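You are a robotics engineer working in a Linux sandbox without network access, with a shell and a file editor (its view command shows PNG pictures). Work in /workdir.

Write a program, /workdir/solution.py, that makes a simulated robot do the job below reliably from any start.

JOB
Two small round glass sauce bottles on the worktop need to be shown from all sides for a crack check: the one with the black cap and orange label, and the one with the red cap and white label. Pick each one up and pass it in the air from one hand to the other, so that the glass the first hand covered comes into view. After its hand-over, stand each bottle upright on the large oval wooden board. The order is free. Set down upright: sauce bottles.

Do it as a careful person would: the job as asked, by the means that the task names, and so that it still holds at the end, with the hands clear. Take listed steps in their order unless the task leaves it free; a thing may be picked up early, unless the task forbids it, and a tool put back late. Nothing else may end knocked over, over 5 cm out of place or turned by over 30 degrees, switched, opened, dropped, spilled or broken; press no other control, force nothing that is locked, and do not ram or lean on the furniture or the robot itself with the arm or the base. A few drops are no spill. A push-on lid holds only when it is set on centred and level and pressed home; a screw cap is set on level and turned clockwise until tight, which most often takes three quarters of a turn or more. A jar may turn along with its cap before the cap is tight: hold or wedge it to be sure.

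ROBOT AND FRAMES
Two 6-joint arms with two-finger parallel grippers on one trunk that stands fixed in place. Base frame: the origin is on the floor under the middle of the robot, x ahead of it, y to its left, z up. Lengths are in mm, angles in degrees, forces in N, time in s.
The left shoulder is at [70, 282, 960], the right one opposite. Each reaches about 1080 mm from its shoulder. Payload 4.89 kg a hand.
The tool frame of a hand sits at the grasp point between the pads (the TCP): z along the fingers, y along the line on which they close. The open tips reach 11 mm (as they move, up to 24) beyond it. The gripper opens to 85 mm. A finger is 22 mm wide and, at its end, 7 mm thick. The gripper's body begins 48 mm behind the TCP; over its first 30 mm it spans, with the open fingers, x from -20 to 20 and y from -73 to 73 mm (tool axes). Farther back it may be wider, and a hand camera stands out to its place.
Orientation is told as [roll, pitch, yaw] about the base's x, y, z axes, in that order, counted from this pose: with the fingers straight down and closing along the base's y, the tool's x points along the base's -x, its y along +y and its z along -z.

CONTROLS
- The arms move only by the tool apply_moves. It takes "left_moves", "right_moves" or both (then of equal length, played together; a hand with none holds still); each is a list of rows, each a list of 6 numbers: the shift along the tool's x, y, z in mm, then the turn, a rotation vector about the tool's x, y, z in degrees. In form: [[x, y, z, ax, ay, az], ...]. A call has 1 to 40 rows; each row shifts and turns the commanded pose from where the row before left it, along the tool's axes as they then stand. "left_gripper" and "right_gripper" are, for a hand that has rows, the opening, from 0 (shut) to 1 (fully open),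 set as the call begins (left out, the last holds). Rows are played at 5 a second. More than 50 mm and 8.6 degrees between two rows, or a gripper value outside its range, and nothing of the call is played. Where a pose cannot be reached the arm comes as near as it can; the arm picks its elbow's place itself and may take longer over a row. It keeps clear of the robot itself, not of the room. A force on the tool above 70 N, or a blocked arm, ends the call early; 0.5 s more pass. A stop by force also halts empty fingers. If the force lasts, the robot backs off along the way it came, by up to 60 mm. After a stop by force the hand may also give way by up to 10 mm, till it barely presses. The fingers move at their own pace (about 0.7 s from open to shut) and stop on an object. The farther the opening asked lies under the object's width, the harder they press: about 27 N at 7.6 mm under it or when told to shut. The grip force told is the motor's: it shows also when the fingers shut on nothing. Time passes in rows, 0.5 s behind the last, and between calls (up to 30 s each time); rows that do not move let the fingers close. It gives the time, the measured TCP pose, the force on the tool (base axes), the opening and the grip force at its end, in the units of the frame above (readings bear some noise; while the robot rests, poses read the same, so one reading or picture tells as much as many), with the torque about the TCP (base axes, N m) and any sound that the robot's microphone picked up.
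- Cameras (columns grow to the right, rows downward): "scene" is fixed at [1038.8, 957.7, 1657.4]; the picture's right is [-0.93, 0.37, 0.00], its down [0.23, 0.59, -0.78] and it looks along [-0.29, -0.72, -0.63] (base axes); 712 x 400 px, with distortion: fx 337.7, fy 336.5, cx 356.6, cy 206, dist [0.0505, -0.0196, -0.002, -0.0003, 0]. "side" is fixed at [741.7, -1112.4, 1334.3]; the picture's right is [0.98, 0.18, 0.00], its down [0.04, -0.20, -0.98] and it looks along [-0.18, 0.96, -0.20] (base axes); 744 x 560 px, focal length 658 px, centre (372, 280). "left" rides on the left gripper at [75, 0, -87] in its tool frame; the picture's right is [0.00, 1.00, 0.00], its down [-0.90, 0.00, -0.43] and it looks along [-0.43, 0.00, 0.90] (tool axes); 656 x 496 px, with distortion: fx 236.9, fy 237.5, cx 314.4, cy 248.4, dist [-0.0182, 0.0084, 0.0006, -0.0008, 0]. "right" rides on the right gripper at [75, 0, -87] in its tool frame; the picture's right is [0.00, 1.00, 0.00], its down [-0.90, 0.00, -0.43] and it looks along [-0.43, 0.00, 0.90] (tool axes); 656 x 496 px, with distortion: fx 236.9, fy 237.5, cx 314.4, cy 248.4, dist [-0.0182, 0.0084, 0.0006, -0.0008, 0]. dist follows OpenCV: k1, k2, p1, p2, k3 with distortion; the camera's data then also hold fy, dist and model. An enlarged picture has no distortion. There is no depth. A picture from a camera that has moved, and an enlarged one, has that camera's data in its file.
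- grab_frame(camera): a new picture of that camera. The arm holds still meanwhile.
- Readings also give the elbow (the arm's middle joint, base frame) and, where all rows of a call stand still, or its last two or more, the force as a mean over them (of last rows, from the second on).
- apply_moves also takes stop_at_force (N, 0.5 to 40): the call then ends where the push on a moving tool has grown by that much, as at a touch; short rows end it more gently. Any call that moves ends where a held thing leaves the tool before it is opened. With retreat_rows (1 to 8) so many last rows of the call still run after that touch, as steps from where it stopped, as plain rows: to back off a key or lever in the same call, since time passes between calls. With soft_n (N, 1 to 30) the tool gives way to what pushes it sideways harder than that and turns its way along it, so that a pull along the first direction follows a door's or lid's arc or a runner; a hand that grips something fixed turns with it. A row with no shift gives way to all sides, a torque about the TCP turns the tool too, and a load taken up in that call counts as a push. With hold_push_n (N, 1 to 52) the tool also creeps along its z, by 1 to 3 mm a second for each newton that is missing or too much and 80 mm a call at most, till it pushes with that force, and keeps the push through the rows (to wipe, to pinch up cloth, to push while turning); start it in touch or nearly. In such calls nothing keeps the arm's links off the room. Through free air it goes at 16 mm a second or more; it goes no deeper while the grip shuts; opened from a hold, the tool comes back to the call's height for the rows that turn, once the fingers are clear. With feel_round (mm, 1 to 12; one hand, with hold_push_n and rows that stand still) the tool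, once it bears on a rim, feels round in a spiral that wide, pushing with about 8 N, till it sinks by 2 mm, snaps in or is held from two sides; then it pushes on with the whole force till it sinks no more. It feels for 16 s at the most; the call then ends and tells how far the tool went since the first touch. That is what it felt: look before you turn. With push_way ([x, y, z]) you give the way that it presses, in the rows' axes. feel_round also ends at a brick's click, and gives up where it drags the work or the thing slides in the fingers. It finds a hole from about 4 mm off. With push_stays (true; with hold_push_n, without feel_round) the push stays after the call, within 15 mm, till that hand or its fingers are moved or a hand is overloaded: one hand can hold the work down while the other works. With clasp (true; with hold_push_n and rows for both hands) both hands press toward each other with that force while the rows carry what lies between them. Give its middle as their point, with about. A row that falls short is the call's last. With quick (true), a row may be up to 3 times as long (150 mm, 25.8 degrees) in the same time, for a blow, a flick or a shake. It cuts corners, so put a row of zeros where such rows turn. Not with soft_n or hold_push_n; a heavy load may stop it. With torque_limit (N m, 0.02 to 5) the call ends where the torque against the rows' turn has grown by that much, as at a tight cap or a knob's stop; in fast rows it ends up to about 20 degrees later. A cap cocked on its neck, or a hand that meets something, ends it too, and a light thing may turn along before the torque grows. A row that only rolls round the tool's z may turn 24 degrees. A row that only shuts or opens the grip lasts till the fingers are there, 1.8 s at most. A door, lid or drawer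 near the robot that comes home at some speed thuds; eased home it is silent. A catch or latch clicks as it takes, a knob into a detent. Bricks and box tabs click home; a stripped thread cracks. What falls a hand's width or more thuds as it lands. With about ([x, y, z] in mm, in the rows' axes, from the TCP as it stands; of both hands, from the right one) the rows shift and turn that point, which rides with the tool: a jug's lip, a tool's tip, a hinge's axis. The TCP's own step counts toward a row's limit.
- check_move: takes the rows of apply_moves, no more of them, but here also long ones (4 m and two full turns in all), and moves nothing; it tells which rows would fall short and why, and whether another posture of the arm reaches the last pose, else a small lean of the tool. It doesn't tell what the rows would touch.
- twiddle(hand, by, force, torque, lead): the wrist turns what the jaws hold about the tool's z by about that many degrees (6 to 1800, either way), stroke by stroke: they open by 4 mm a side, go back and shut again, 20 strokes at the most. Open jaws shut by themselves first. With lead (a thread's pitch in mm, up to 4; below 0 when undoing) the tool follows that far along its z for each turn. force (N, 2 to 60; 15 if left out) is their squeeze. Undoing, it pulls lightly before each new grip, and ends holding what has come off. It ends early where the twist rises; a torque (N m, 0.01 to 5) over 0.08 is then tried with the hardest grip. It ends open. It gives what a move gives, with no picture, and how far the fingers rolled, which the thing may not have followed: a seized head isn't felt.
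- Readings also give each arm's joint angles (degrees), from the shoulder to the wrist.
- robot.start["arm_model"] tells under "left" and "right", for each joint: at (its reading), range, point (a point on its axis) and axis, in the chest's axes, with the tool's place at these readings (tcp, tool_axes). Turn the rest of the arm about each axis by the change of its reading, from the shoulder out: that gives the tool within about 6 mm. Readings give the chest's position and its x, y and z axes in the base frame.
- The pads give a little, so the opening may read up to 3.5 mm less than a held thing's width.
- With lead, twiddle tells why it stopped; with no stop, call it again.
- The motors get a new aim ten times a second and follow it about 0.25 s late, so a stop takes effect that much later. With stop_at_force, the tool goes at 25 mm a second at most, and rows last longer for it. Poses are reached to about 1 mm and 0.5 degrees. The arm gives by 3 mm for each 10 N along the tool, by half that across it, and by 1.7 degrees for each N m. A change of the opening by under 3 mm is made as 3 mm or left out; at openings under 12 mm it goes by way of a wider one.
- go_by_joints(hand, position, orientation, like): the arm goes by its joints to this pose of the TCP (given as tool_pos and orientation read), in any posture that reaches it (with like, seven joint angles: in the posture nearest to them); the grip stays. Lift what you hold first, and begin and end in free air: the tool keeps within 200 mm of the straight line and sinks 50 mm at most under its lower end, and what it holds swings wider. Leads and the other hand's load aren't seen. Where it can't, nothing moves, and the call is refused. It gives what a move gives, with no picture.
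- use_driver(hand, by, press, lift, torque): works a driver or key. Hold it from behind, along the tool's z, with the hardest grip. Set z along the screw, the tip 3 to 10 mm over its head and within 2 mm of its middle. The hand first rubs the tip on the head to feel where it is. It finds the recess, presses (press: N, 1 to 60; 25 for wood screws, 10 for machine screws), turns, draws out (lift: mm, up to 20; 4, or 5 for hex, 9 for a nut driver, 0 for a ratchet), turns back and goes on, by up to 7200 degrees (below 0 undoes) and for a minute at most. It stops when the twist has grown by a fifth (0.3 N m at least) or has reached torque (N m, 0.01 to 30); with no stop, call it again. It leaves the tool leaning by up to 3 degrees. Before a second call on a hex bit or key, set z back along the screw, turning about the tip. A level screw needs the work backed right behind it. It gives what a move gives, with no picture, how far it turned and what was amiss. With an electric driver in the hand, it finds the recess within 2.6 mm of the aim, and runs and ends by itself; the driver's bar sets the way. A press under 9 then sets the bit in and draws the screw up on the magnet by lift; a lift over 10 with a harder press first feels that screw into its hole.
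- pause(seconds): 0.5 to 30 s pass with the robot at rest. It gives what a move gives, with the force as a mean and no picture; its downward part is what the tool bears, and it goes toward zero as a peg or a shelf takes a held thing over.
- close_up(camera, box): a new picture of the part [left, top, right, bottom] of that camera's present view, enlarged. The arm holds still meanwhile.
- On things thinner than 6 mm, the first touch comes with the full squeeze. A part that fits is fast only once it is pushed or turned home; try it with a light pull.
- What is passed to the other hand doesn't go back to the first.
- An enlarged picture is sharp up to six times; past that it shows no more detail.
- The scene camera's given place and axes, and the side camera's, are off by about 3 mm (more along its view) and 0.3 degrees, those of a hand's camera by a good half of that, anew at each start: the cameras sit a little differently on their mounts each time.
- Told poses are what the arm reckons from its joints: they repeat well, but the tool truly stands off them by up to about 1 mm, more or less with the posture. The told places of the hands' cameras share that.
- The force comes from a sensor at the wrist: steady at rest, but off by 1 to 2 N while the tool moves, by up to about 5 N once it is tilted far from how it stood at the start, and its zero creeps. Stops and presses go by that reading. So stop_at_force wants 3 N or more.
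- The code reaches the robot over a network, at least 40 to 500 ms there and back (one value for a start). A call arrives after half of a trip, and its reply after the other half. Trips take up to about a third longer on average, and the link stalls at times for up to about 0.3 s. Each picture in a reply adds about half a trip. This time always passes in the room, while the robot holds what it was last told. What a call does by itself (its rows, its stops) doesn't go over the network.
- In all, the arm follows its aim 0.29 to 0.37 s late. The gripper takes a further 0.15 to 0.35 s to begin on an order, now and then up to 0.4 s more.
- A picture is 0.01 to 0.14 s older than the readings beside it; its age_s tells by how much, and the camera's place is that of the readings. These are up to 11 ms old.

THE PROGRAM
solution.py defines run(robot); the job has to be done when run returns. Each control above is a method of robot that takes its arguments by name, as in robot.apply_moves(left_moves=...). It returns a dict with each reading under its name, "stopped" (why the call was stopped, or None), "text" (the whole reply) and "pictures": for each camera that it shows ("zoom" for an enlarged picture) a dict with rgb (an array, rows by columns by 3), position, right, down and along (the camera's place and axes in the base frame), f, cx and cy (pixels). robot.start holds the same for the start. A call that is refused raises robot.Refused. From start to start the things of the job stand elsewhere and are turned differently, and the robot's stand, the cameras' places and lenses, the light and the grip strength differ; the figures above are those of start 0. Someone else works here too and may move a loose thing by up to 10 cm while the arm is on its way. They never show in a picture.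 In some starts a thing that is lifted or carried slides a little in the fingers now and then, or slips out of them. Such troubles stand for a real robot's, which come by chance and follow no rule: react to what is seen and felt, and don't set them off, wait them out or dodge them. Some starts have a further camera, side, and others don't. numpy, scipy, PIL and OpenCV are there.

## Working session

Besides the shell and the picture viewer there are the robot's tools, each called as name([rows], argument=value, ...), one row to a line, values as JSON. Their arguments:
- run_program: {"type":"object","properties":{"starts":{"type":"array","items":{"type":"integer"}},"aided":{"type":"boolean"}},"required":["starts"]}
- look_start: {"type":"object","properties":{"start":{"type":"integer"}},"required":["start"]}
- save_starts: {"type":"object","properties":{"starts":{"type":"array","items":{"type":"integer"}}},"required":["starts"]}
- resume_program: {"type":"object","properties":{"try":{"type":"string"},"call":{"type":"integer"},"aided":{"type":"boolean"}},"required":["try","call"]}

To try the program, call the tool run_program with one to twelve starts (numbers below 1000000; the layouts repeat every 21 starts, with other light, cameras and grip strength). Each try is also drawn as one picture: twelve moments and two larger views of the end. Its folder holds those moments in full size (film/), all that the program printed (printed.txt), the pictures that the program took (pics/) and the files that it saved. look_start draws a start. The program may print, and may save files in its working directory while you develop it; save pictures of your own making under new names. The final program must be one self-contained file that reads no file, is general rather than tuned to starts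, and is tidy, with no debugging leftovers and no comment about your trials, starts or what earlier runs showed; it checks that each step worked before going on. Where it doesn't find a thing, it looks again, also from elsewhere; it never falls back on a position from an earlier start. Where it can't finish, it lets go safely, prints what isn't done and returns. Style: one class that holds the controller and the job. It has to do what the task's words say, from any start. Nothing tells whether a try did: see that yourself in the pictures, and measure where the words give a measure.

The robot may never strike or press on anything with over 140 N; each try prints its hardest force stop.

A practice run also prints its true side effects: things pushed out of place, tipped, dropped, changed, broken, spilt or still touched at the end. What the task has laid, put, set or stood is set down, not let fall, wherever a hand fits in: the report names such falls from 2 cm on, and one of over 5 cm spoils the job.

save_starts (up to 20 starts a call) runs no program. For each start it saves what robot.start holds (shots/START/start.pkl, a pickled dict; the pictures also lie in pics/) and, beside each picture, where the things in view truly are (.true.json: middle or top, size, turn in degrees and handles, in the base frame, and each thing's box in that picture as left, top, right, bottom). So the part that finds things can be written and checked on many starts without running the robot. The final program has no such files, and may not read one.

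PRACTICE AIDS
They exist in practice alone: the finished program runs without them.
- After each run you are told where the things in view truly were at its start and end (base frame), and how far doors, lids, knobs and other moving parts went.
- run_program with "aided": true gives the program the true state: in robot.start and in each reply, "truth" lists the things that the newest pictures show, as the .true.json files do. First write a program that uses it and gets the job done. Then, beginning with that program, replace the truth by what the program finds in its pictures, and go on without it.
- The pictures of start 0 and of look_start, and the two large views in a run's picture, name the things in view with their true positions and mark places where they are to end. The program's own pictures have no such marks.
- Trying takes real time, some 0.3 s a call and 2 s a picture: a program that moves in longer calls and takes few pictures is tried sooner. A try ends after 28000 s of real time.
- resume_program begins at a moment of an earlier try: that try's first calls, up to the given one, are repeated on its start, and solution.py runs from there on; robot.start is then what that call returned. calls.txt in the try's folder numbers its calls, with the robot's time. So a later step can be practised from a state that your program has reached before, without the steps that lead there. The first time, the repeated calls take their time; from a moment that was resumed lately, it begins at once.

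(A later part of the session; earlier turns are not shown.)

```bash
cd /workdir && sed -n 1,420p solution.py
```

```text
"""Pass two sauce bottles from hand to hand and stand them on the oval board.

One hand takes a bottle by its upper body, the other takes it over by its lower
body and sets it down. Things are found by fitting their outline and colours to
the pictures. Lengths are in mm, angles in degrees.
"""
from contextlib import suppress
from itertools import dropwhile, product
from types import SimpleNamespace

import cv2
import numpy as np
from scipy.spatial.transform import Rotation

UP = np.array([0.0, 0.0, 1.0])
FLAT = np.array([1.0, 1.0, 0.0])
HANDS = ("right", "left")

WORKTOP = 900.0
BOARD_TOP = 926.0
BOARD_HALF = np.array([330.0, 151.0])
WORK_AREA = (560, -650), (1110, 650)
CAP_RADIUS, CAP_HEIGHT = 14.9, 24.0

# Heights over the foot: where the round body ends, the top, and the two places to grip.
BOTTLES = (
    dict(name="chilli sauce bottle", cap="red", radius=25.0, body=100.0, top=160.0,
         upper_grip=78.0, lower_grip=33.0),
    dict(name="brown sauce bottle", cap="black", radius=23.0, body=120.0, top=190.0,
         upper_grip=90.0, lower_grip=42.0),
)

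# Pairs of places (x, y, z, yaw, pitch) from which a hand's camera overlooks the worktop.
LOOKOUTS = (
    dict(right=(600, -400, 1190, 22, 32), left=(560, 230, 1200, -5, 45)),
    dict(right=(620, -200, 1190, 5, 32), left=(640, 170, 1200, -38, 32)),
)
OTHER_LOOKOUTS = (
    dict(right=(620, -560, 1190, 10, 30), left=(600, 460, 1200, 0, 30)),
    dict(right=(500, -190, 1200, 15, 38), left=(500, 190, 1200, -15, 38)),
)
PARKING = dict(right=(570, -380, 1200, 10, 25), left=(570, 380, 1200, -10, 25))

# An arm has two postures: the plain one for fingers that point down, and one with the wrist rolled
# over for a level hand with its camera on top. At a place in free air, these aims (yaw toward the
# other arm, pitch) lead from each up to the aim where two wrist axes line up and the postures meet.
ROLLING_PLACE = dict(right=(600, -420, 1230), left=(600, 420, 1230))
PLAIN_AIMS = ((166, 90), (46, 90), (46, 20))
ROLLED_AIMS = ((0, 0), (46, -20))

FULL_OPENING = 85.0
PLAY = 26.0                    # by which the fingers open wider than a bottle to pick it up
CARRY_HEIGHT = BOARD_TOP + 42  # of a carried bottle's foot
OVERPASS = 1210.0              # a hand at this height passes over the bottles
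TAKING_PITCH = 22.0            # lets the lower hand's housing clear the board
SAME_PLACE = 12.0              # two sightings this near each other agree
ROUNDS = 12

# Scores of a bottle: worth a closer look, enough where it is expected, enough for a standing and
# for a fallen one anywhere.
FAINT_MATCH, FAIR_MATCH, SURE_MATCH, FALLEN_MATCH = 0.4, 0.8, 1.6, 2.1
BOARD_MATCH = 0.12


# ------------------------------------------------------------------ pictures

def unit(vectors):
    return vectors / np.linalg.norm(vectors, axis=-1, keepdims=True)


def ramp(values, zero, one):
    return np.clip((values - zero) / (one - zero), 0, 1)


def project(picture, points):
    """Pixel places of points in the base frame; those behind the camera fall far outside."""
    rays = points - picture["position"]
    depth = np.maximum(rays @ picture["along"], 1.0)
    x, y = rays @ picture["right"] / depth, rays @ picture["down"] / depth
    if "dist" in picture:
        k1, k2, p1, p2, k3 = picture["dist"]
        r2 = np.minimum(x * x + y * y, 4.0)
        gain = 1 + r2 * (k1 + r2 * (k2 + r2 * k3))
        x, y = (x * gain + 2 * p1 * x * y + p2 * (r2 + 2 * x * x),
                y * gain + 2 * p2 * x * y + p1 * (r2 + 2 * y * y))
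    return np.stack([picture["cx"] + picture["f"] * x,
                     picture["cy"] + picture.get("fy", picture["f"]) * y], axis=-1)


def frame_box(picture, spheres):
    """The part of a picture that frames the spheres, or None if that is most of it."""
    pixels, size = project(picture, spheres[:, :3]), np.array(picture["rgb"].shape[1::-1])
    distances = np.linalg.norm(spheres[:, :3] - picture["position"], axis=1)
    margin = np.max(1.2 * spheres[:, 3] * picture["f"] / distances) + 10
    half = np.max((np.ptp(pixels, axis=0) / 2 + margin) / size) * size
    if half[0] > 0.4 * size[0]:
        return None
    middle = np.clip((pixels.min(0) + pixels.max(0)) / 2, half, size - half)
    return np.concatenate([middle - half, middle + half]).astype(int).tolist()


def sample(layer, pixels):
    """Values of a layer at pixel places. Layers are zero along their border."""
    columns = np.clip(pixels[..., 0] + 0.5, 0, layer.shape[1] - 1).astype(int)
    rows = np.clip(pixels[..., 1] + 0.5, 0, layer.shape[0] - 1).astype(int)
    return layer[rows, columns]


def make_view(picture, hidden=()):
    """Edge and colour layers of a picture, blank in the hulls of the hidden point sets."""
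    rgb = cv2.GaussianBlur(picture["rgb"].astype(np.float32), (0, 0), 1.0)
    seen = np.zeros(rgb.shape[:2], np.float32)
    seen[2:-2, 2:-2] = 1
    for points in hidden:
        cv2.fillConvexPoly(seen, cv2.convexHull(project(picture, points).astype(np.int32)), 0)

    # Each edge is kept as a vector at twice its angle, so that its polarity drops out.
    level = np.log(rgb + 20)
    dx, dy = cv2.Scharr(level, -1, 1, 0) / 32, cv2.Scharr(level, -1, 0, 1) / 32
    xx, yy, xy = (dx * dx).sum(2), (dy * dy).sum(2), (dx * dy).sum(2)
    scale = np.sqrt((xx + yy + 1e-9) * (cv2.dilate(xx + yy, np.ones((5, 5))) + 0.04 ** 2))
    edges = np.dstack([(xx - yy) / scale, 2 * xy / scale]) * seen[..., None]

    # Brightness is taken relative to the wood, which evens out the exposure.
    red, green, blue = (rgb + 4).transpose(2, 0, 1)
    hue = green / red
    woody = ramp(hue, 0.3, 0.38) * ramp(hue, 0.85, 0.75) * ramp(blue / green, 0.7, 0.55)
    light = (rgb.max(2) + 4) / (np.median(red[woody > 0.9]) if woody.mean() > 0.03 else 120)
    layers = dict(red=ramp(hue, 0.42, 0.28) * ramp(light, 0.5, 0.8),
                  black=ramp(light, 0.9, 0.6) * ramp(blue / red, 0.4, 0.6) * ramp(hue, 0.55, 0.7),
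                  dark=ramp(light, 0.75, 0.45),
                  wood=woody * ramp(light, 0.3, 0.55),
                  woody=woody, hue=np.log(hue))
    return SimpleNamespace(picture=picture, seen=seen, edges=edges, blurred={},
                           **{name: layer * seen for name, layer in layers.items()})


def bottle_cues(view, bottle, feet, axes, blur):
    """For each pose of a bottle, the cues for it in a view: (mean value, share seen)."""
    camera = view.picture["position"]
    eye = ((camera - feet) * axes).sum(1, keepdims=True)
    front = camera - feet - eye * axes
    distance = np.linalg.norm(front, axis=1, keepdims=True)
    front = front / distance
    side = np.cross(axes, front)
    sigma = max(1, round(blur * view.picture["f"] / np.median(distance)))
    if sigma not in view.blurred:
        view.blurred[sigma] = (cv2.GaussianBlur(view.edges, (0, 0), sigma)
                               * view.seen[..., None] * np.sqrt(sigma))

    def surface(height, radius, angle):
        height, radius, angle = (np.atleast_2d(v)[..., None] for v in (height, radius, angle))
        return project(view.picture, feet[:, None] + height * axes[:, None] + radius
                       * (np.cos(angle) * front[:, None] + np.sin(angle) * side[:, None]))

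    def edge(*lines):
        steps = np.concatenate([np.diff(line, axis=1) for line in lines], axis=1)
        middles = np.concatenate([(line[:, 1:] + line[:, :-1]) / 2 for line in lines], axis=1)
        (dx, dy), found = np.moveaxis(steps, 2, 0), sample(view.blurred[sigma], middles)
        agreement = ((dy * dy - dx * dx) * found[..., 0] - 2 * dx * dy * found[..., 1])
        return (agreement / (dx * dx + dy * dy + 1e-9)).mean(1), sample(view.seen, middles).mean(1)

    def flanks(low, low_radius, high, high_radius):
        heights, radii = np.linspace(low, high, 7), np.linspace(low_radius, high_radius, 7)
        slope = (high_radius - low_radius) / (high - low)
        angles = np.arccos(np.clip((radii - slope * (heights - eye)) / distance, -1, 1))
        return edge(surface(heights, radii, angles), surface(heights, radii, -angles))

    def rim(height, radius, far):
        return edge(surface(height, radius, np.linspace(-1.1, 1.1, 8) + np.pi * far))

    def patch(layer, heights, radius, angles):
        heights, angles = (grid.ravel() for grid in np.meshgrid(heights, angles))
        pixels = surface(heights, radius, angles)
        return sample(layer, pixels).mean(1), sample(view.seen, pixels).mean(1)

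    radius, body, top = bottle.radius - 1, bottle.body, bottle.top  # the sauce shows, not the glass
    neck, cap_colour = top - CAP_HEIGHT, getattr(view, bottle.cap)
    cap_heights, face, beside = top - np.array([4, 12, 21]), [-0.7, 0, 0.7], [-1.5, 1.5]
    return dict(
        lower_body=flanks(4, radius, body / 2, radius),
        upper_body=flanks(body / 2, radius, body, radius),
        shoulder=flanks(body + 5, radius - 0.7, neck - 6, 12.7),
        cap_sides=flanks(neck + 2, CAP_RADIUS, top - 3, CAP_RADIUS),
        cap_top=rim(top, CAP_RADIUS - 0.3, eye > top),
        cap_bottom=rim(neck, CAP_RADIUS, eye < neck),
        foot=rim(2, radius - 0.5, eye < 0),
        cap_colour=patch(cap_colour, cap_heights, CAP_RADIUS, face),
        beside_cap=patch(cap_colour, cap_heights, CAP_RADIUS + 7, beside),
        red_body=patch(view.red, [body + 15, body + 25], 18, face),
        sauce=patch(view.dark, np.linspace(84, body, 3), radius, face),
        dark_foot=patch(view.dark, [4], radius, np.linspace(-0.7, 0.7, 5)),
        wood_around=patch(view.wood, [0, 20, 40], radius + 10, beside))


# For each cue: its weight, and the value at which it speaks neither for nor against.
CUES = dict(lower_body=(1.3, 0.3), upper_body=(1.4, 0.3), shoulder=(1.2, 0.3),
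            cap_sides=(1.2, 0.3), cap_top=(1.2, 0.15), cap_bottom=(0.5, 0.05), foot=(1.1, 0.25),
            cap_colour=(0.9, 0.5), beside_cap=(-0.2, 0.4), red_body=(-0.5, 0.3), sauce=(0.5, 0.7),
            dark_foot=(0.5, 0.6), wood_around=(0.3, 0.6))


def bottle_score(views, bottle, feet, axes, blur):
    """Evidence for each pose, as a mean over the views that show it; 2 is a good match."""
    total = shown = 0
    for view in views:
        for name, (value, seen) in bottle_cues(view, bottle, feet, axes, blur).items():
            weight, neutral = CUES[name]
            total = total + weight * (value - neutral * seen)
            shown = shown + seen / len(CUES)
    return total / np.maximum(shown, min(len(views), 2))


def maximise(score, spread, blurs, count):
    """Cross-entropy search round zero for the offsets that score(offsets, blur) likes best."""
    random = np.random.default_rng(0)
    spread = np.asarray(spread, float)
    trials = random.uniform(-1, 1, (4 * count, len(spread))) * spread
    for blur in blurs:
        scores = score(trials, blur)
        best = trials[np.argsort(-scores)[:count // 20]]
        jitter = random.normal(size=(count, len(spread))) * (0.6 * best.std(0) + 0.01 * spread)
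        trials = np.vstack([best, np.clip(np.repeat(best, 20, 0) + jitter, -spread, spread)])
    return best[0], scores.max()


def fit_bottle(views, bottle, foot, axis, shift, lean=(0, 0, 0), pivot=0.0, frame=np.eye(3)):
    """Best (foot, axis, score) near a pose.

    It may shift and lean by so much along the frame's axes; pivot is the height it leans about.
    """
    def poses(offsets):
        axes = unit(axis + offsets[..., 3:] @ frame.T)
        return foot + offsets[..., :3] @ frame.T + pivot * (axis - axes), axes

    finest = 0.7 if len(views) == 1 else 2.0  # two cameras disagree by some millimetres
    best, score = maximise(lambda offsets, blur: bottle_score(views, bottle, *poses(offsets), blur),
                           [*shift, *lean], np.maximum([3, 3, 2, 2, 1.3, 1.3, 0, 0], finest),
                           600 if any(lean) else 200)
    return *poses(best), score


def is_upright(axis):
    return axis[2] > 0.9


def fit_resting(views, bottle, foot, axis):
    """Best (foot, axis, score) near the pose of a bottle that stands or lies."""
    if is_upright(axis):
        return fit_bottle(views, bottle, foot, axis, (10, 10, 4))
    return fit_bottle(views, bottle, foot, axis, (10, 10, 12), (0.15, 0.15, 0.15), bottle.top / 2)


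def find_bottle(views, bottle, feet, axes, blur, count):
    """The likeliest distinct poses among the given ones, refined, the best first."""
    parts = np.array_split(np.arange(len(feet)), len(feet) // 5000 + 1)
    scores = np.concatenate([bottle_score(views, bottle, feet[i], axes[i], blur) for i in parts])
    found = []
    for _ in range(count):
        best = np.argmax(scores)
        found.append(fit_resting(views, bottle, feet[best], axes[best]))
        alike = (np.linalg.norm(feet - feet[best], axis=1) < 20) & (axes @ axes[best] > 0.8)
        scores[alike] = -np.inf
    return sorted(found, key=lambda pose: -pose[2])


def board_score(views, poses, margin):
    """Evidence for each (x, y, turn): inside its rim the board is yellower than the worktop."""
    angles = np.linspace(0, 2 * np.pi, 60, endpoint=False)
    turn = np.exp(1j * np.radians(poses[:, 2:]))

    def ring(grow):
        long, short = BOARD_HALF + grow
        local = short * np.cos(angles) + 1j * long * np.sin(angles)
        places = poses[:, :1] + 1j * poses[:, 1:2] + turn * local
        return np.stack([places.real, places.imag, np.full(places.shape, BOARD_TOP)], axis=-1)

    total, inside, outside = 0, ring(-margin), ring(margin)
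    for view in views:
        inner, outer = project(view.picture, inside), project(view.picture, outside)
        step = np.clip((sample(view.hue, inner) - sample(view.hue, outer)) / 0.15, -1, 1)
        total = total + (step * sample(view.woody, inner) * sample(view.woody, outer)).mean(1)
    return total / len(views)


def find_board(views):
    """Best (x, y, turn) of the board, and its score."""
    grid = np.mgrid[600:960:16, -400:620:16, -30:31:10].reshape(3, -1).T.astype(float)
    rough = grid[np.argmax(np.concatenate([board_score(views, part, 22)
                                           for part in np.array_split(grid, 4)]))]
    best, score = maximise(lambda offsets, margin: board_score(views, rough + offsets, margin),
                           (30, 30, 10), (20, 16, 12, 12, 12), 100)
    return rough + best, score


# ------------------------------------------------------------------ poses and shapes
# A pose is a pair of the tool's place and a matrix whose columns are its axes.

FINGERS_DOWN = np.diag([-1.0, 1.0, -1.0])


def other_hand(hand):
    return HANDS[hand == HANDS[0]]


def heading(yaw):
    return np.array([np.cos(np.radians(yaw)), np.sin(np.radians(yaw)), 0.0])


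def bearing(vector):
    return np.degrees(np.arctan2(vector[1], vector[0]))


def aim(yaw, pitch):
    """Tool axes with the camera on top and the fingers pointing to yaw, pitch below level."""
    along = np.cos(np.radians(pitch)) * heading(yaw) - np.sin(np.radians(pitch)) * UP
    closing = heading(yaw - 90)
    return np.column_stack([np.cross(closing, along), closing, along])


def pose_at(x, y, z, yaw, pitch):
    return np.array([x, y, z], float), aim(yaw, pitch)


def taking_pose(bottle, foot, axis, yaw):
    return foot + bottle.lower_grip * axis, aim(yaw, TAKING_PITCH)


def shifted(pose, back=0.0, up=0.0):
    """The pose drawn back from where the fingers point, on the level, and raised."""
    place, axes = pose
    return place - back * np.cross(UP, axes[:, 1]) + up * UP, axes


def backed(pose, distance):
    """The pose drawn back along the fingers."""
    return pose[0] - distance * pose[1][:, 2], pose[1]


def standoff(grasp):
    """Where the hand halts for a look before it goes in."""
    return shifted(backed(grasp, 170), up=25)


def between(start, goal, shares):
    turn = Rotation.from_matrix(start[1].T @ goal[1]).as_rotvec()
    return [(start[0] + share * (goal[0] - start[0]),
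             start[1] @ Rotation.from_rotvec(share * turn).as_matrix()) for share in shares]


def span(start, goal):
    """The length of a move, with a degree counted as 6 mm."""
    turn = np.degrees(Rotation.from_matrix(start[1].T @ goal[1]).magnitude())
    return max(np.linalg.norm(goal[0] - start[0]), 6 * turn)


def along_route(route):
    """Poses along a route, some 20 mm apart."""
    poses = route[:1]
    for start, goal in zip(route, route[1:]):
        poses += between(start, goal, np.linspace(0, 1, int(span(start, goal) / 20) + 2)[1:])
    return poses


def chain(start, end, radius, count):
    """Spheres (x, y, z, radius) along a line."""
    return np.column_stack([np.linspace(start, end, count), np.full(count, radius)])


def hand_spheres(pose, opening):
    half = opening / 2
    parts = [chain((0, 0, -125), (0, 0, -260), 42, 6), chain((0, 0, -70), (0, 0, -95), 22, 2),
             [(80, 0, -99, 20), (-40, 0, -104, 22)]]
    for sign in (1, -1):
        finger = sign * (half + 4)
        parts += [chain((x, finger, 14), (x, finger, -25), 5, 6) for x in (-7, 7)]
        parts.append(chain((0, sign * (half + 14), -40), (0, sign * 52, -88), 17, 4))
    spheres = np.vstack(parts)
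    spheres[:, :3] = pose[0] + spheres[:, :3] @ pose[1].T
    return spheres


def finger_hulls(pose, opening):
    """Corner points of the parts of a gripper that show in its own camera."""
    def corners(xs, ys, zs):
        return [(x, y, z) for x in xs for y in ys for z in zs]

    half = opening / 2
    parts = [corners((-12, 12), (-40, 40), (-80, -46))]
    for s in (1, -1):
        parts.append(corners((-12, 12), (s * (half - 1), s * (half + 9)), (-28, 25 - half / 3.3)))
        parts.append(corners((-18, 18), (s * (half - 4), s * (half + 32)), (-36, -28))
                     + corners((-18, 18), (s * 5, s * 70), (-75,)))
    return [pose[0] + np.array(part) @ pose[1].T for part in parts]


def bottle_spheres(bottle, foot, axis):
    radius = bottle.radius
    return np.vstack([chain(foot + radius * axis, foot + bottle.body * axis, radius + 1, 7),
                      chain(foot + bottle.body * axis, foot + (bottle.top - 10) * axis, 18, 5)])


def hull_points(spheres):
    rays = unit(np.array([ray for ray in product((-1, 0, 1), repeat=3) if any(ray)]))
    return (spheres[:, None, :3] + spheres[:, None, 3:] * rays).reshape(-1, 3)


def gap(spheres, others):
    distances = np.linalg.norm(spheres[:, None, :3] - others[None, :, :3], axis=2)
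    return (distances - spheres[:, 3:] - others[:, 3]).min(initial=np.inf)


def measure_arm(model, chest):
    """The lengths of an arm, from its joints' axes."""
    points, axes = np.array(model["point"]), np.array(model["axis"])
    return SimpleNamespace(
        base=points[0] + chest, inward=-np.sign(points[0, 1]),
        upper=np.linalg.norm(np.cross(points[3] - points[1], axes[1])),
        fore=np.linalg.norm(np.cross(points[4] - points[3], axes[1])),
        offset=abs((points[5] - points[0]) @ axes[1]),
```

```bash
cd /workdir && sed -n 420,760p solution.py
```

```text
        offset=abs((points[5] - points[0]) @ axes[1]),
        wrist=abs((points[6] - points[5]) @ axes[5]),
        hand=abs((model["tcp"] - points[5]) @ axes[6]))


def arm_spheres(arm, pose):
    """The forearm and wrist; None where the pose is out of reach.

    The wrist is taken to be rolled over unless the fingers point steeply down.
    """
    along = pose[1][:, 2]
    wrist = pose[0] - arm.hand * along
    distance = np.linalg.norm((wrist - arm.base) * FLAT)
    if distance < 1.4 * arm.offset:
        return None
    yaw = bearing(wrist - arm.base) - arm.inward * np.degrees(np.arcsin(arm.offset / distance))
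    lateral = heading(yaw + 90)
    hinge = np.cross(along, lateral) * np.sign(along[2] + 0.75)
    if np.linalg.norm(hinge) < 0.3:
        return None
    knuckle = wrist + arm.wrist * unit(hinge)
    fore_end = knuckle - arm.inward * arm.offset * lateral
    length, outward = np.linalg.norm(fore_end - arm.base), unit(fore_end - arm.base)
    if length > arm.upper + arm.fore - 3:
        return None
    part = (arm.upper ** 2 - arm.fore ** 2 + length ** 2) / (2 * length)
    rise = np.sqrt(max(0, arm.upper ** 2 - part ** 2))
    elbow = arm.base + part * outward + rise * np.cross(outward, lateral)
    if unit(hinge) @ unit(fore_end - elbow) > 0.905 or unit(hinge) @ pose[1][:, 0] < -0.99:
        return None  # a wrist joint is at its end
    return np.vstack([chain(elbow, fore_end, 64, 10), chain(fore_end, knuckle, 62, 4),
                      chain(knuckle, wrist, 45, 4)])



class BottleJob:
    """The controller and the job. A step that doesn't work out raises RuntimeError."""

    def __init__(self, robot):
        self.robot = robot
        self.readings = dict(robot.start)
        chest = np.array(robot.start["chest position"])
        self.arms = {hand: measure_arm(robot.start["arm_model"][hand], chest) for hand in HANDS}
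        self.board = None  # x, y and turn
        self.holds = {}    # by hand: its bottle, with that one's foot and axis in the tool's frame
        self.bottles = [SimpleNamespace(
            **shape,
            foot=None, axis=None,  # where it is, if that is known
            keeper=None,           # the hand that had it last
            passed=False,          # whether it was handed over to that hand
            stood=False,           # whether that hand has then set it down
            failed_ways=[],        # directions from which it could not be taken
        ) for shape in BOTTLES]

    # -------------------------------------------------------------- moving

    def call(self, control, **arguments):
        try:
            reply = getattr(self.robot, control)(**arguments)
        except self.robot.Refused as refusal:
            raise RuntimeError(f"{control} was refused: {refusal}") from refusal
        self.readings.update(reply)
        return reply

    def pose(self, hand, readings=None):
        readings = readings or self.readings
        turn = Rotation.from_euler("xyz", readings[f"{hand}_orientation"], degrees=True)
        return np.array(readings[f"{hand}_tool_pos"]), turn.as_matrix() @ FINGERS_DOWN

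    def opening(self, hand):
        return self.readings[f"{hand}_grip_width"]

    def moves_to(self, hand, goal, speed):
        """The rows of a straight move that eases in and out."""
        start = self.pose(hand)
        count = int(np.clip(np.ceil(span(start, goal) * np.pi / 2 / (speed * 0.2)), 2, 40))
        poses = between(start, goal, (1 - np.cos(np.linspace(0, np.pi, count + 1))) / 2)
        rows = [[*(axes.T @ (next_place - place)),
                 *Rotation.from_matrix(axes.T @ next_axes).as_rotvec(degrees=True)]
                for (place, axes), (next_place, next_axes) in zip(poses, poses[1:])]
        return {f"{hand}_moves": np.round(rows, 4).tolist()}

    def push(self, hand, goal, speed, **options):
        """A straight move; gives why it was stopped, if it was."""
        return self.call("apply_moves", **self.moves_to(hand, goal, speed), **options)["stopped"]

    def move(self, hand, goal, speed=120, **options):
        """A straight move that has to arrive, with whatever was held still in the hand."""
        stopped = self.push(hand, goal, speed, **options)
        for holder in self.holds:
            self.check_width(holder)
        if stopped or span(self.pose(hand), goal) > 12:
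            raise RuntimeError(f"the {hand} hand did not arrive: {stopped or 'out of reach'}")

    def grip(self, hand, opening):
        self.call("apply_moves", **{f"{hand}_moves": [[0] * 6],
                                    f"{hand}_gripper": opening / FULL_OPENING})

    def obstacles(self, without=None):
        known = [b for b in self.bottles if b.foot is not None and b is not without]
        return np.vstack([np.empty((0, 4))] + [bottle_spheres(b, b.foot, b.axis) for b in known])

    def clearance(self, hand, poses, obstacles, opening=FULL_OPENING):
        """The least gap of an arm and its load to the obstacles; -inf if out of reach."""
        least = np.inf
        for pose in poses:
            arm = arm_spheres(self.arms[hand], pose)
            if arm is None:
                return -np.inf
            parts = [arm, hand_spheres(pose, opening)]
            if hand in self.holds:
                parts.append(bottle_spheres(self.holds[hand].bottle, *self.load_at(hand, pose)))
            least = min(least, gap(np.vstack(parts), obstacles))
        return least

    def travel(self, hand, goal):
        """Go to a pose on the shortest way that is clear of the bottles and the other arm."""
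        start, hold, other = self.pose(hand), self.holds.get(hand), other_hand(hand)
        if span(start, goal) < 4:
            return
        parts = [self.obstacles(hold and hold.bottle), hand_spheres(self.pose(other), FULL_OPENING),
                 arm_spheres(self.arms[other], self.pose(other))]
        obstacles = np.vstack([part for part in parts if part is not None])

        def room(route):  # counted from where the way has left the start and any cramped posture
            poses = dropwhile(lambda pose: arm_spheres(self.arms[hand], pose) is None,
                              along_route(route))
            return self.clearance(hand, list(poses)[1:], obstacles, self.opening(hand))

        def detours(pose):
            rise = max(0, OVERPASS - pose[0][2])
            return [[], [shifted(pose, 90)], [shifted(pose, 0, rise)], [shifted(pose, 90, rise)]]

        routes = [[start, *out, *via, *home, goal] for out, via, home in product(
            detours(start), ([], [pose_at(*PARKING[hand])]), detours(goal))]
        routes.sort(key=lambda route: sum(map(span, route, route[1:])) + 40 * len(route))
        enough = np.clip(room([goal, goal]) - 3, 3, 25)
        route = next((route for route in routes if room(route) >= enough), None)
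        route = route or max(routes, key=room)
        if room(route) < 3:
            raise RuntimeError(f"the {hand} hand has no clear way")
        for pose in route[1:]:
            self.move(hand, pose, 120 if hold else 230)

    def travel_both(self, goals):
        """Bring both hands to their poses, first the one that makes room for the other."""
        def inward_step(hand):
            return self.arms[hand].inward * (goals[hand][0] - self.pose(hand)[0])[1]

        for hand in sorted(HANDS, key=inward_step):
            self.travel(hand, goals[hand])

    def is_rolled(self, hand):
        return self.readings[f"{hand}_joint angles"][5] < 0

    def change_posture(self, hand, rolled):
        """Roll a wrist over, or back, unless it is so already."""
        if self.is_rolled(hand) == rolled:
            return
        way_in, way_out = (PLAIN_AIMS, ROLLED_AIMS) if rolled else (ROLLED_AIMS, PLAIN_AIMS)
        if self.pose(hand)[0][2] < OVERPASS - 70 or not rolled:
            self.travel(hand, self.swung_home(hand, self.pose(hand)))
        for yaw, pitch in way_in:
            self.move(hand, self.rolling_pose(hand, yaw, pitch), 200)
        if not any(self.cross_over(hand, *way_out[-1]) for _ in range(4)):
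            raise RuntimeError(f"the {hand} arm did not change its posture")
        for yaw, pitch in way_out[-2::-1]:
            self.move(hand, self.rolling_pose(hand, yaw, pitch), 200)

    def rolling_pose(self, hand, yaw, pitch):
        return pose_at(*ROLLING_PLACE[hand], self.arms[hand].inward * yaw, pitch)

    def cross_over(self, hand, yaw, pitch):
        """Try to pitch through where the postures meet; only a way that hits it is in reach."""
        start, was_rolled = self.pose(hand), self.is_rolled(hand)
        goals = [self.rolling_pose(hand, yaw + off, pitch) for off in np.arange(-3, 3.1, 0.5)]
        goals = [goal for goal in goals if f"{hand} hand would fall short"
                 not in self.call("check_move", **self.moves_to(hand, goal, 200))] or goals
        goal = goals[len(goals) // 2]
        self.push(hand, goal, 200)
        if span(self.pose(hand), goal) < 12 and self.is_rolled(hand) != was_rolled:
            return True
        self.move(hand, start, 200)
        return False

    def swung_home(self, hand, pose):
        """The pose swung round with the arm to the place where it rolls its wrist."""
        base, place = self.arms[hand].base, np.array(ROLLING_PLACE[hand], float)
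        swing = bearing(place - base) - bearing(pose[0] - base)
        return place, Rotation.from_euler("z", swing, degrees=True).as_matrix() @ pose[1]

    # -------------------------------------------------------------- seeing

    def lens(self, hand):
        """The data that a picture of the hand's camera would have now."""
        first_place, first_axes = self.pose(hand, self.robot.start)
        place, axes = self.pose(hand)
        lens, change = dict(self.robot.start["pictures"][hand]), axes @ first_axes.T
        lens["position"] = place + change @ (lens["position"] - first_place)
        lens.update({name: change @ lens[name] for name in ("right", "down", "along")})
        return lens

    def view(self, camera, box=None, hidden=()):
        """A new view from a camera, or of a box in its picture, with its own fingers blanked."""
        if box:
            picture = self.call("close_up", camera=camera, box=box)["pictures"]["zoom"]
        else:
            picture = self.call("grab_frame", camera=camera)["pictures"][camera]
        fingers = finger_hulls(self.pose(camera), self.opening(camera)) if camera in HANDS else []
        return make_view(picture, [*fingers, *hidden])

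    def view_of(self, bottle, camera, margin):
        """A view enlarged to a bottle's place, with the other bottle blanked if in front."""
        lens, spheres = self.lens(camera), bottle_spheres(bottle, bottle.foot, bottle.axis)
        others, eye = self.obstacles(bottle), np.array([[*lens["position"], 0]])
        in_front = (gap(others, eye) < gap(spheres, eye)
                    and np.all((others[:, :3] - lens["position"]) @ lens["along"] > 40))
        return self.view(camera, frame_box(lens, spheres + (0, 0, 0, margin)),
                         [hull_points(others)] if in_front else [])

    def look_from(self, lookouts):
        views = []
        for places in lookouts:
            self.travel_both({hand: pose_at(*places[hand]) for hand in HANDS})
            views += [self.view(hand) for hand in HANDS]
        return views

    def on_board(self, places, inset=0.0):
        """Which places lie over the board, at least inset from its rim."""
        offsets, turn = places[..., :2] - self.board[:2], self.board[2]
        along, across = offsets @ heading(turn + 90)[:2], offsets @ heading(turn)[:2]
        return np.hypot(along / (BOARD_HALF[0] - inset), across / (BOARD_HALF[1] - inset)) < 1

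    def board_place(self, along, across, height):
        x, y, turn = self.board
        return np.array([x, y, height]) + along * heading(turn + 90) + across * heading(turn)

    def grounded(self, places):
        """The points of the worktop or the board that lie under the places."""
        return places * FLAT + np.where(self.on_board(places), BOARD_TOP, WORKTOP)[..., None] * UP

    def facing(self, hand, place):
        """A pose above the bottles' height from which the hand's camera faces a place."""
        base = self.arms[hand].base
        yaw, distance = bearing(place - base), np.linalg.norm((place - base) * FLAT)
        x, y, _ = base + np.clip(distance - 330, 510, 640) * heading(yaw)
        return pose_at(x, y, 1200, yaw, 25)

    def search(self, bottle, views, area, step, lying, count):
        """The likeliest poses of a bottle that stands, or lies, in an area."""
        (near, right), (far, left) = area
        places = np.mgrid[near:far:step, right:left:step, 0:1].reshape(3, -1).T
        for other in self.bottles:
            if other is not bottle and other.foot is not None:
                middle = other.foot + other.body / 2 * other.axis
                places = places[np.linalg.norm((places - middle) * FLAT, axis=1) > 40]
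        feet, axes = self.grounded(places), np.tile(UP, (len(places), 1))
        if lying:
            ways = np.array([heading(yaw) for yaw in range(0, 360, 12)])
            feet = (feet[:, None] + bottle.radius * UP - bottle.body / 2 * ways).reshape(-1, 3)
            axes = np.tile(ways, (len(places), 1))
        return find_bottle(views, bottle, feet, axes, max(3, 0.4 * step), count)

    def find_again(self, bottle, expected):
        """Look for a bottle round its last place; gives how far off it is, inf if not there.

        If it is expected, a fair match at that very place will do.
        """
        last, lying = bottle.foot, not is_upright(bottle.axis)
        middle = np.clip((last + bottle.body / 2 * bottle.axis)[:2], *WORK_AREA)
        area = np.clip([middle - 110, middle + 110], *WORK_AREA)
        views = [self.view_of(bottle, camera, 70) for camera in HANDS]
        foot, axis, score = self.search(bottle, views, area, 8.0 if lying else 3.0, lying, 2)[0]
        foot = foot if lying else self.grounded(foot)
        off, sure = np.linalg.norm(foot - last), FALLEN_MATCH if lying else SURE_MATCH
        if score < (FAIR_MATCH if expected and off < SAME_PLACE else sure):
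            return np.inf
        bottle.foot, bottle.axis = foot, axis
        return off

    def confirm(self, bottle):
        """Face a bottle's supposed place with both cameras, and forget it if nothing is there."""
        self.travel_both({hand: self.facing(hand, bottle.foot) for hand in HANDS})
        if self.find_again(bottle, expected=False) == np.inf:
            bottle.foot = bottle.axis = None

    def discover(self, bottle, views, lying):
        """Search the whole work area for a bottle, and try the likeliest places from near."""
        step = 12.0 if lying else 5.0
        for foot, axis, score in self.search(bottle, views, WORK_AREA, step, lying, 3):
            if bottle.foot is None and score > FAINT_MATCH:
                bottle.foot, bottle.axis = foot, axis
                self.confirm(bottle)

    def survey(self, fallen_too):
        """Find the bottles where they were, else from the lookouts, else from the other ones."""
        for bottle in self.bottles:
            if bottle.foot is not None:
                self.confirm(bottle)
        views = []
        for lookouts in (LOOKOUTS, OTHER_LOOKOUTS):
            if all(bottle.foot is not None for bottle in self.bottles):
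                return
            views += self.look_from(lookouts)
            board, score = find_board([*views, self.view("scene")])
            if score < BOARD_MATCH:
                continue
            self.board = board
            for lying, bottle in product((False, True) if fallen_too else (False,), self.bottles):
                if bottle.foot is None:
                    self.discover(bottle, views, lying)

    def board_has_moved(self):
        """Look at the board again, and take its new place if the old one no longer fits."""
        views = [self.view(camera) for camera in (*HANDS, "scene")]
        board, score = find_board(views)
        old, new = board_score(views, np.array([self.board, board]), 18)
        moved = score > BOARD_MATCH and old < new / 2
        self.board = board if moved else self.board
        return moved

    # -------------------------------------------------------------- holding

    def load_at(self, hand, pose):
        """Foot and axis of what the hand holds, were the hand at that pose."""
        hold = self.holds[hand]
        return pose[0] + pose[1] @ hold.foot, pose[1] @ hold.axis

    def note_hold(self, hand, bottle, foot, axis):
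        """Keep how a bottle sits in a hand; across the fingers the pads centre and square it."""
        place, axes = self.pose(hand)
        self.holds[hand] = SimpleNamespace(bottle=bottle, foot=(foot - place) @ axes * (1, 0, 1),
                                           axis=unit(axis @ axes * (1, 0, 1)))

    def grip_height(self, hand):
        return -self.holds[hand].foot @ self.holds[hand].axis

    def upright_pose(self, hand, foot, yaw):
        """The hand's pose in which its bottle is upright with the foot at that place."""
        hold = self.holds[hand]
        axes = aim(yaw, np.degrees(np.arctan2(-hold.axis[2], hold.axis[0])))
```

```bash
cd /workdir && sed -n 760,1050p solution.py
```

```text
        axes = aim(yaw, np.degrees(np.arctan2(-hold.axis[2], hold.axis[0])))
        return foot - axes @ hold.foot, axes

    def grips_body(self, hand, bottle):
        return abs(self.opening(hand) - 2 * bottle.radius + 1) < 4

    def check_width(self, hand):
        bottle = self.holds[hand].bottle
        bottle.foot, bottle.axis = self.load_at(hand, self.pose(hand))
        if not self.grips_body(hand, bottle):
            raise RuntimeError(f"the {hand} hand does not hold the {bottle.name} by its body")

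    def see_in_hand(self, hand, bottle, camera):
        """Foot and axis of a bottle between a hand's fingers, where it may have slid or swung.

        The hand's own camera tells only how far it has slid.
        """
        place, axes = self.pose(hand)
        from_aside, height = camera != hand, (place - bottle.foot) @ bottle.axis
        frame = np.column_stack([np.cross(bottle.axis, axes[:, 1]), axes[:, 1], bottle.axis])
        middle, lower = bottle.foot + height * bottle.axis, bottle.foot - 18 * bottle.axis
        views = [self.view_of(bottle, camera, 45)]
        foot, axis, score = fit_bottle(views, bottle, lower, bottle.axis, (9, 6, 27),
                                       (0.25 * from_aside, 0, 0), height + 18, frame)
        if score < FAIR_MATCH:
            raise RuntimeError(f"the {bottle.name} is not between the {hand} hand's fingers")
        # What is smaller than the camera's own errors is no change.
        change = (foot + height * axis - middle) @ frame * (from_aside, 0, 1)
        change *= abs(change) > (6, 0, 4)
        axis = axis if np.linalg.norm(axis - bottle.axis) > 0.05 else bottle.axis
        return middle + frame @ change - height * axis, axis

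    def check_hold(self, hand, camera):
        self.check_width(hand)
        bottle = self.holds[hand].bottle
        self.note_hold(hand, bottle, *self.see_in_hand(hand, bottle, camera))
        self.check_width(hand)
        if self.grip_height(hand) > bottle.body - 4:
            raise RuntimeError(f"the {bottle.name} has slid down in the {hand} hand")

    def lower(self, hand, surface):
        """Go down until the bottle rests on something; gives whether it does."""
        for _ in range(4):
            start = self.pose(hand)
            over = self.load_at(hand, start)[0][2] - surface
            stopped = self.push(hand, shifted(start, up=-max(over, 0) - 12), 30, stop_at_force=4)
            if not stopped or self.opening(hand) < 10:
                return False
            sunk = start[0][2] - self.pose(hand)[0][2]
            if sunk < 3 or sunk > over - 5:  # an early stop counts once it repeats
                return True
        return False

    def release(self, hand):
        """Open the hand and draw it straight back."""
        self.grip(hand, FULL_OPENING)
        if self.opening(hand) < FULL_OPENING - 6:
            raise RuntimeError(f"the {hand} hand did not open")
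        self.holds.pop(hand, None)
        self.move(hand, backed(self.pose(hand), 120))

    # -------------------------------------------------------------- picking up

    def level_grasps(self, hand, bottle):
        """Grasps on a standing bottle: (pose, the route to it, what speaks against it)."""
        target = bottle.foot + bottle.upper_grip * UP
        straight = bearing(target - self.arms[hand].base)
        for turn in range(-30, 31, 5):
            for pitch, short in ((8, 3), (4, 3), (0, 3), (0, 8), (0, 13)):
                grasp = backed((target, aim(straight + turn, pitch)), short)
                if arm_spheres(self.arms[hand], shifted(grasp, 3, 30)) is not None:
                    route = [standoff(grasp), backed(grasp, 62), grasp, shifted(grasp, 5, 30)]
                    yield grasp, route, 0.35 * abs(turn) - 0.3 * pitch + 0.5 * short
                    break

    def steep_grasps(self, hand, bottle):
        """Grasps from above on a fallen bottle, in the same form."""
        target = bottle.foot + bottle.upper_grip * bottle.axis + 3 * UP
        for turn, roll, lean in product((0, -10, 10), (0, -12, 12, -22, 22), (0, 15, 30)):
            tilt = Rotation.from_euler("XY", (roll, -lean), degrees=True).as_matrix()
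            grasp = target, aim(bearing(bottle.axis) + turn, 90) @ tilt
            route = [self.swung_home(hand, grasp), standoff(grasp), grasp]
            yield grasp, route, 0.8 * abs(turn) + 0.4 * abs(roll) + 0.2 * lean

    def plan_pick(self, hand, bottle):
        """The merit and the pose of the best grasp on a bottle's upper body, if there is one."""
        grasps = self.level_grasps if is_upright(bottle.axis) else self.steep_grasps
        obstacles, plans = self.obstacles(bottle), [(-np.inf, None)]
        for grasp, route, cost in grasps(hand, bottle):
            room = self.clearance(hand, along_route(route), obstacles, 2 * bottle.radius + PLAY)
            failures = sum(way @ grasp[1][:, 2] > 0.99 for way in bottle.failed_ways)
            if room > 2:
                plans.append((min(room, 22) - cost - 25 * failures, grasp))
        return max(plans, key=lambda plan: plan[0])

    def grasp_on(self, hand, bottle):
        _, grasp = self.plan_pick(hand, bottle)
        if grasp is None:
            raise RuntimeError(f"the {hand} hand has no way to the {bottle.name}")
        return grasp

    def approach(self, hand, bottle):
        """Bring the open fingers round a bottle, looking on the way whether it has been moved."""
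        self.grip(hand, 2 * bottle.radius + PLAY)
        for _ in range(4):
            self.travel(hand, standoff(self.grasp_on(hand, bottle)))
            for other in self.bottles:
                if other is not bottle and other.foot is not None and not other.stood:
                    self.find_again(other, expected=True)
            if self.find_again(bottle, expected=True) > SAME_PLACE:
                continue
            (place, axes), foot = self.grasp_on(hand, bottle), bottle.foot
            self.travel(hand, backed((place, axes), 62))
            if self.find_again(bottle, expected=True) < SAME_PLACE:
                bottle.foot = (bottle.foot + foot) / 2
                self.move(hand, (place + bottle.foot - foot, axes), 60, stop_at_force=8)
                self.see_in_hand(hand, bottle, hand)
                return
            self.move(hand, backed(self.pose(hand), 100))
        raise RuntimeError(f"the {bottle.name} is not where it was")

    def pick(self, hand, bottle):
        """Take a bottle and bring it out, upright, over the free front of the worktop."""
        fallen, grasp = not is_upright(bottle.axis), self.grasp_on(hand, bottle)
        try:
            self.travel_both({each: self.facing(each, bottle.foot) for each in HANDS})
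            if fallen:
                self.change_posture(hand, rolled=False)
                self.move(hand, self.swung_home(hand, grasp), 230)
            self.approach(hand, bottle)
        except RuntimeError:
            bottle.failed_ways.append(grasp[1][:, 2])
            raise
        bottle.keeper, bottle.stood = hand, False
        self.grip(hand, 0)
        self.note_hold(hand, bottle, bottle.foot, bottle.axis)
        self.check_width(hand)
        grasp = self.pose(hand)
        self.move(hand, backed(grasp, 30) if fallen else shifted(grasp, 5, 30), 60)
        self.check_hold(hand, hand)
        if fallen:
            self.move(hand, backed(self.pose(hand), 140))
            self.change_posture(hand, rolled=True)
            self.travel(other_hand(hand), pose_at(*PARKING[other_hand(hand)]))
            self.hover_over_board(hand, bottle)
            self.check_hold(hand, hand)
        else:
            self.move(hand, shifted(self.pose(hand), 20, max(0, CARRY_HEIGHT - bottle.foot[2])), 60)
            self.move(hand, shifted(self.pose(hand), max(0, bottle.foot[0] - self.board[0] - 70)))

    # -------------------------------------------------------------- handing over and setting down

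    def plan_meeting(self, giver, taker, bottle):
        """Where over the board the hands meet: the bottle's foot and the two hands' yaws."""
        side, obstacles, plans = self.arms[giver].inward, self.obstacles(bottle), []
        for along, across, rise, turn in product((170, 110, 220, 0, -110, -200), (15, -25),
                                                 (0, 30, 60), (0, 14)):
            foot = self.board_place(-side * along, across, CARRY_HEIGHT + rise)
            giver_yaw, taker_yaw = bearing(foot) + side * (turn + np.array([60, -60]))
            poses = {giver: self.upright_pose(giver, foot, giver_yaw),
                     taker: taking_pose(bottle, foot, UP, taker_yaw)}
            room = min(self.clearance(hand, [pose, backed(pose, 65), backed(pose, 130)], obstacles)
                       for hand, pose in poses.items())
            cost = 0.3 * rise + 0.1 * turn + 0.04 * abs(along - 170) + 0.05 * abs(across - 15)
            plans.append((min(room, 35) - cost, room, foot, giver_yaw, taker_yaw))
        _, room, *plan = max(plans, key=lambda plan: plan[0])
        if room < 8:
            raise RuntimeError("there is no room for the hand-over")
        return plan

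    def hand_over(self, giver, taker, bottle):
        """The taker grips below the giver, which then uncovers its part of the glass."""
        foot, giver_yaw, taker_yaw = self.plan_meeting(giver, taker, bottle)
        self.travel(taker, pose_at(*PARKING[taker]))
        self.travel(giver, self.upright_pose(giver, foot, giver_yaw))
        self.grip(taker, FULL_OPENING)
        self.travel(taker, backed(taking_pose(bottle, foot, UP, taker_yaw), 140))
        for _ in range(3):
            self.check_hold(giver, taker)
            if span(self.pose(giver), self.upright_pose(giver, foot, giver_yaw)) < 12:
                break
            self.move(giver, self.upright_pose(giver, foot, giver_yaw), 60)
        self.move(taker, taking_pose(bottle, bottle.foot, bottle.axis, taker_yaw), 100)
        self.grip(taker, 0)
        if not self.grips_body(taker, bottle) or self.readings[f"{taker}_gripper_force"] < 10:
            raise RuntimeError(f"the {taker} hand got no firm hold of the {bottle.name}")
        self.note_hold(taker, bottle, bottle.foot, bottle.axis)
        self.release(giver)
        bottle.keeper, bottle.passed = taker, True
        self.check_hold(taker, giver)

    def plan_standing(self, hand, bottle):
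        """A free spot near the board's middle and the hand's yaw there."""
        side, obstacles, plans = self.arms[hand].inward, self.obstacles(bottle), []
        spots = ((-75, 45), (85, -15), (-75, -30), (85, 45), (0, 0), (150, 0), (-150, 0))
        for (rank, (along, across)), turn in product(enumerate(spots), (0, 20, 40, -15)):
            foot = self.board_place(side * along, across, BOARD_TOP)
            yaw = bearing(foot - self.arms[hand].base) + side * turn
            pose = self.upright_pose(hand, foot, yaw)
            room = self.clearance(hand, [pose, shifted(pose, up=42), backed(pose, 120)], obstacles)
            plans.append((min(room, 50) - 3 * rank - 0.1 * abs(turn), room, foot, yaw))
        _, room, *plan = max(plans, key=lambda plan: plan[0])
        if room < 8:
            raise RuntimeError("there is no free spot on the board")
        return plan

    def hover_over_board(self, hand, bottle):
        foot, yaw = self.plan_standing(hand, bottle)
        self.travel(hand, self.upright_pose(hand, foot + (CARRY_HEIGHT - BOARD_TOP) * UP, yaw))
        return foot, yaw

    def stand_on_board(self, hand, bottle):
        for _ in range(3):
            foot, yaw = self.hover_over_board(hand, bottle)
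            if not self.board_has_moved():
                break
        self.check_hold(hand, other_hand(hand))
        self.move(hand, self.upright_pose(hand, foot + 18 * UP, yaw), 60)
        if not self.lower(hand, BOARD_TOP):
            raise RuntimeError(f"the {bottle.name} did not meet the board")
        self.check_width(hand)
        bottle.stood = True
        self.release(hand)

    # -------------------------------------------------------------- the job

    def is_done(self, bottle):
        """Whether it was set down after its hand-over and is seen standing well on the board."""
        return (bottle.stood and bottle.foot is not None and is_upright(bottle.axis)
                and self.on_board(bottle.foot, bottle.radius + 15))

    def next_task(self):
        """The hand and the bottle to go on with: near, free to take, and best the hand's own."""
        tasks = []
        for bottle, hand in product(self.bottles, HANDS):
            foreign = bottle.keeper == other_hand(hand)
            if bottle.foot is None or self.is_done(bottle) or (foreign and bottle.passed):
                continue
            merit, grasp = self.plan_pick(hand, bottle)
            if grasp is not None:
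                distance = np.linalg.norm(bottle.foot - self.arms[hand].base)
                cost = 0.1 * distance + 10 * len(bottle.failed_ways) + 100 * foreign
                tasks.append((merit - cost, hand, bottle))
        if not tasks:
            raise RuntimeError("no bottle that is left can be seen and reached")
        return max(tasks, key=lambda task: task[0])[1:]

    def handle(self, hand, bottle):
        self.pick(hand, bottle)
        if not bottle.passed:
            self.hand_over(hand, other_hand(hand), bottle)
        self.stand_on_board(bottle.keeper, bottle)

    def let_go(self):
        """After a mishap: set down what is held where it is, and draw the hands back."""
        for hand in sorted(HANDS, key=lambda hand: hand in self.holds):
            with suppress(RuntimeError):
                if list(self.holds) == [hand] and self.opening(hand) > 10:
                    self.lower(hand, WORKTOP)
                if hand in self.holds or self.opening(hand) < 60:
                    self.release(hand)
                elif gap(hand_spheres(self.pose(hand), FULL_OPENING), self.obstacles()) < 60:
                    self.move(hand, backed(self.pose(hand), 120))

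    def run(self):
        troubled = False
        for _ in range(ROUNDS):
            try:
                for hand in HANDS:
                    self.change_posture(hand, rolled=True)
                self.survey(fallen_too=troubled)
                if all(map(self.is_done, self.bottles)):
                    break
                self.handle(*self.next_task())
            except RuntimeError as mishap:
                print(f"Looking again, as {mishap}.")
                troubled = True
                self.let_go()
        with suppress(RuntimeError):
            self.travel_both({hand: pose_at(*PARKING[hand]) for hand in HANDS})
        for bottle in self.bottles:
            if self.is_done(bottle):
                print(f"The {bottle.name} was handed over and stands on the board.")
            elif bottle.passed:
                print(f"Not done: the {bottle.name} was handed over, but not stood on the board.")
            else:
                print(f"Not done: the {bottle.name} has not been handed over and set down.")


def run(robot):
    BottleJob(robot).run()
```

```bash
cd /workdir && cat build.sh && tail -c 200 src/c_geom.py | cat -A | tail -5 && head -3 src/d_job.py | cat -A
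```

```text
cd /workdir; cat src/a_head.py src/b_vision.py src/c_geom.py src/d_job.py > final.py
if [ "$1" = final ]; then cp final.py solution.py; else cat final.py src/z_debug.py $1 > solution.py; fi
python3 -c "import solution"
 -0.99:$
        return None  # a wrist joint is at its end$
    return np.vstack([chain(elbow, fore_end, 64, 10), chain(fore_end, knuckle, 62, 4),$
                      chain(knuckle, wrist, 45, 4)])$
$
$
$
class BottleJob:$
```

```bash
cd /workdir && sed -i '$ d' src/c_geom.py && sh build.sh final && grep -n -B4 "^class BottleJob" solution.py && cp solution.py cand2.py && md5sum solution.py
```

```text
450-    return np.vstack([chain(elbow, fore_end, 64, 10), chain(fore_end, knuckle, 62, 4),
451-                      chain(knuckle, wrist, 45, 4)])
452-
453-
454:class BottleJob:
2ea97963447b20326b5781f6b2543595  solution.py
```

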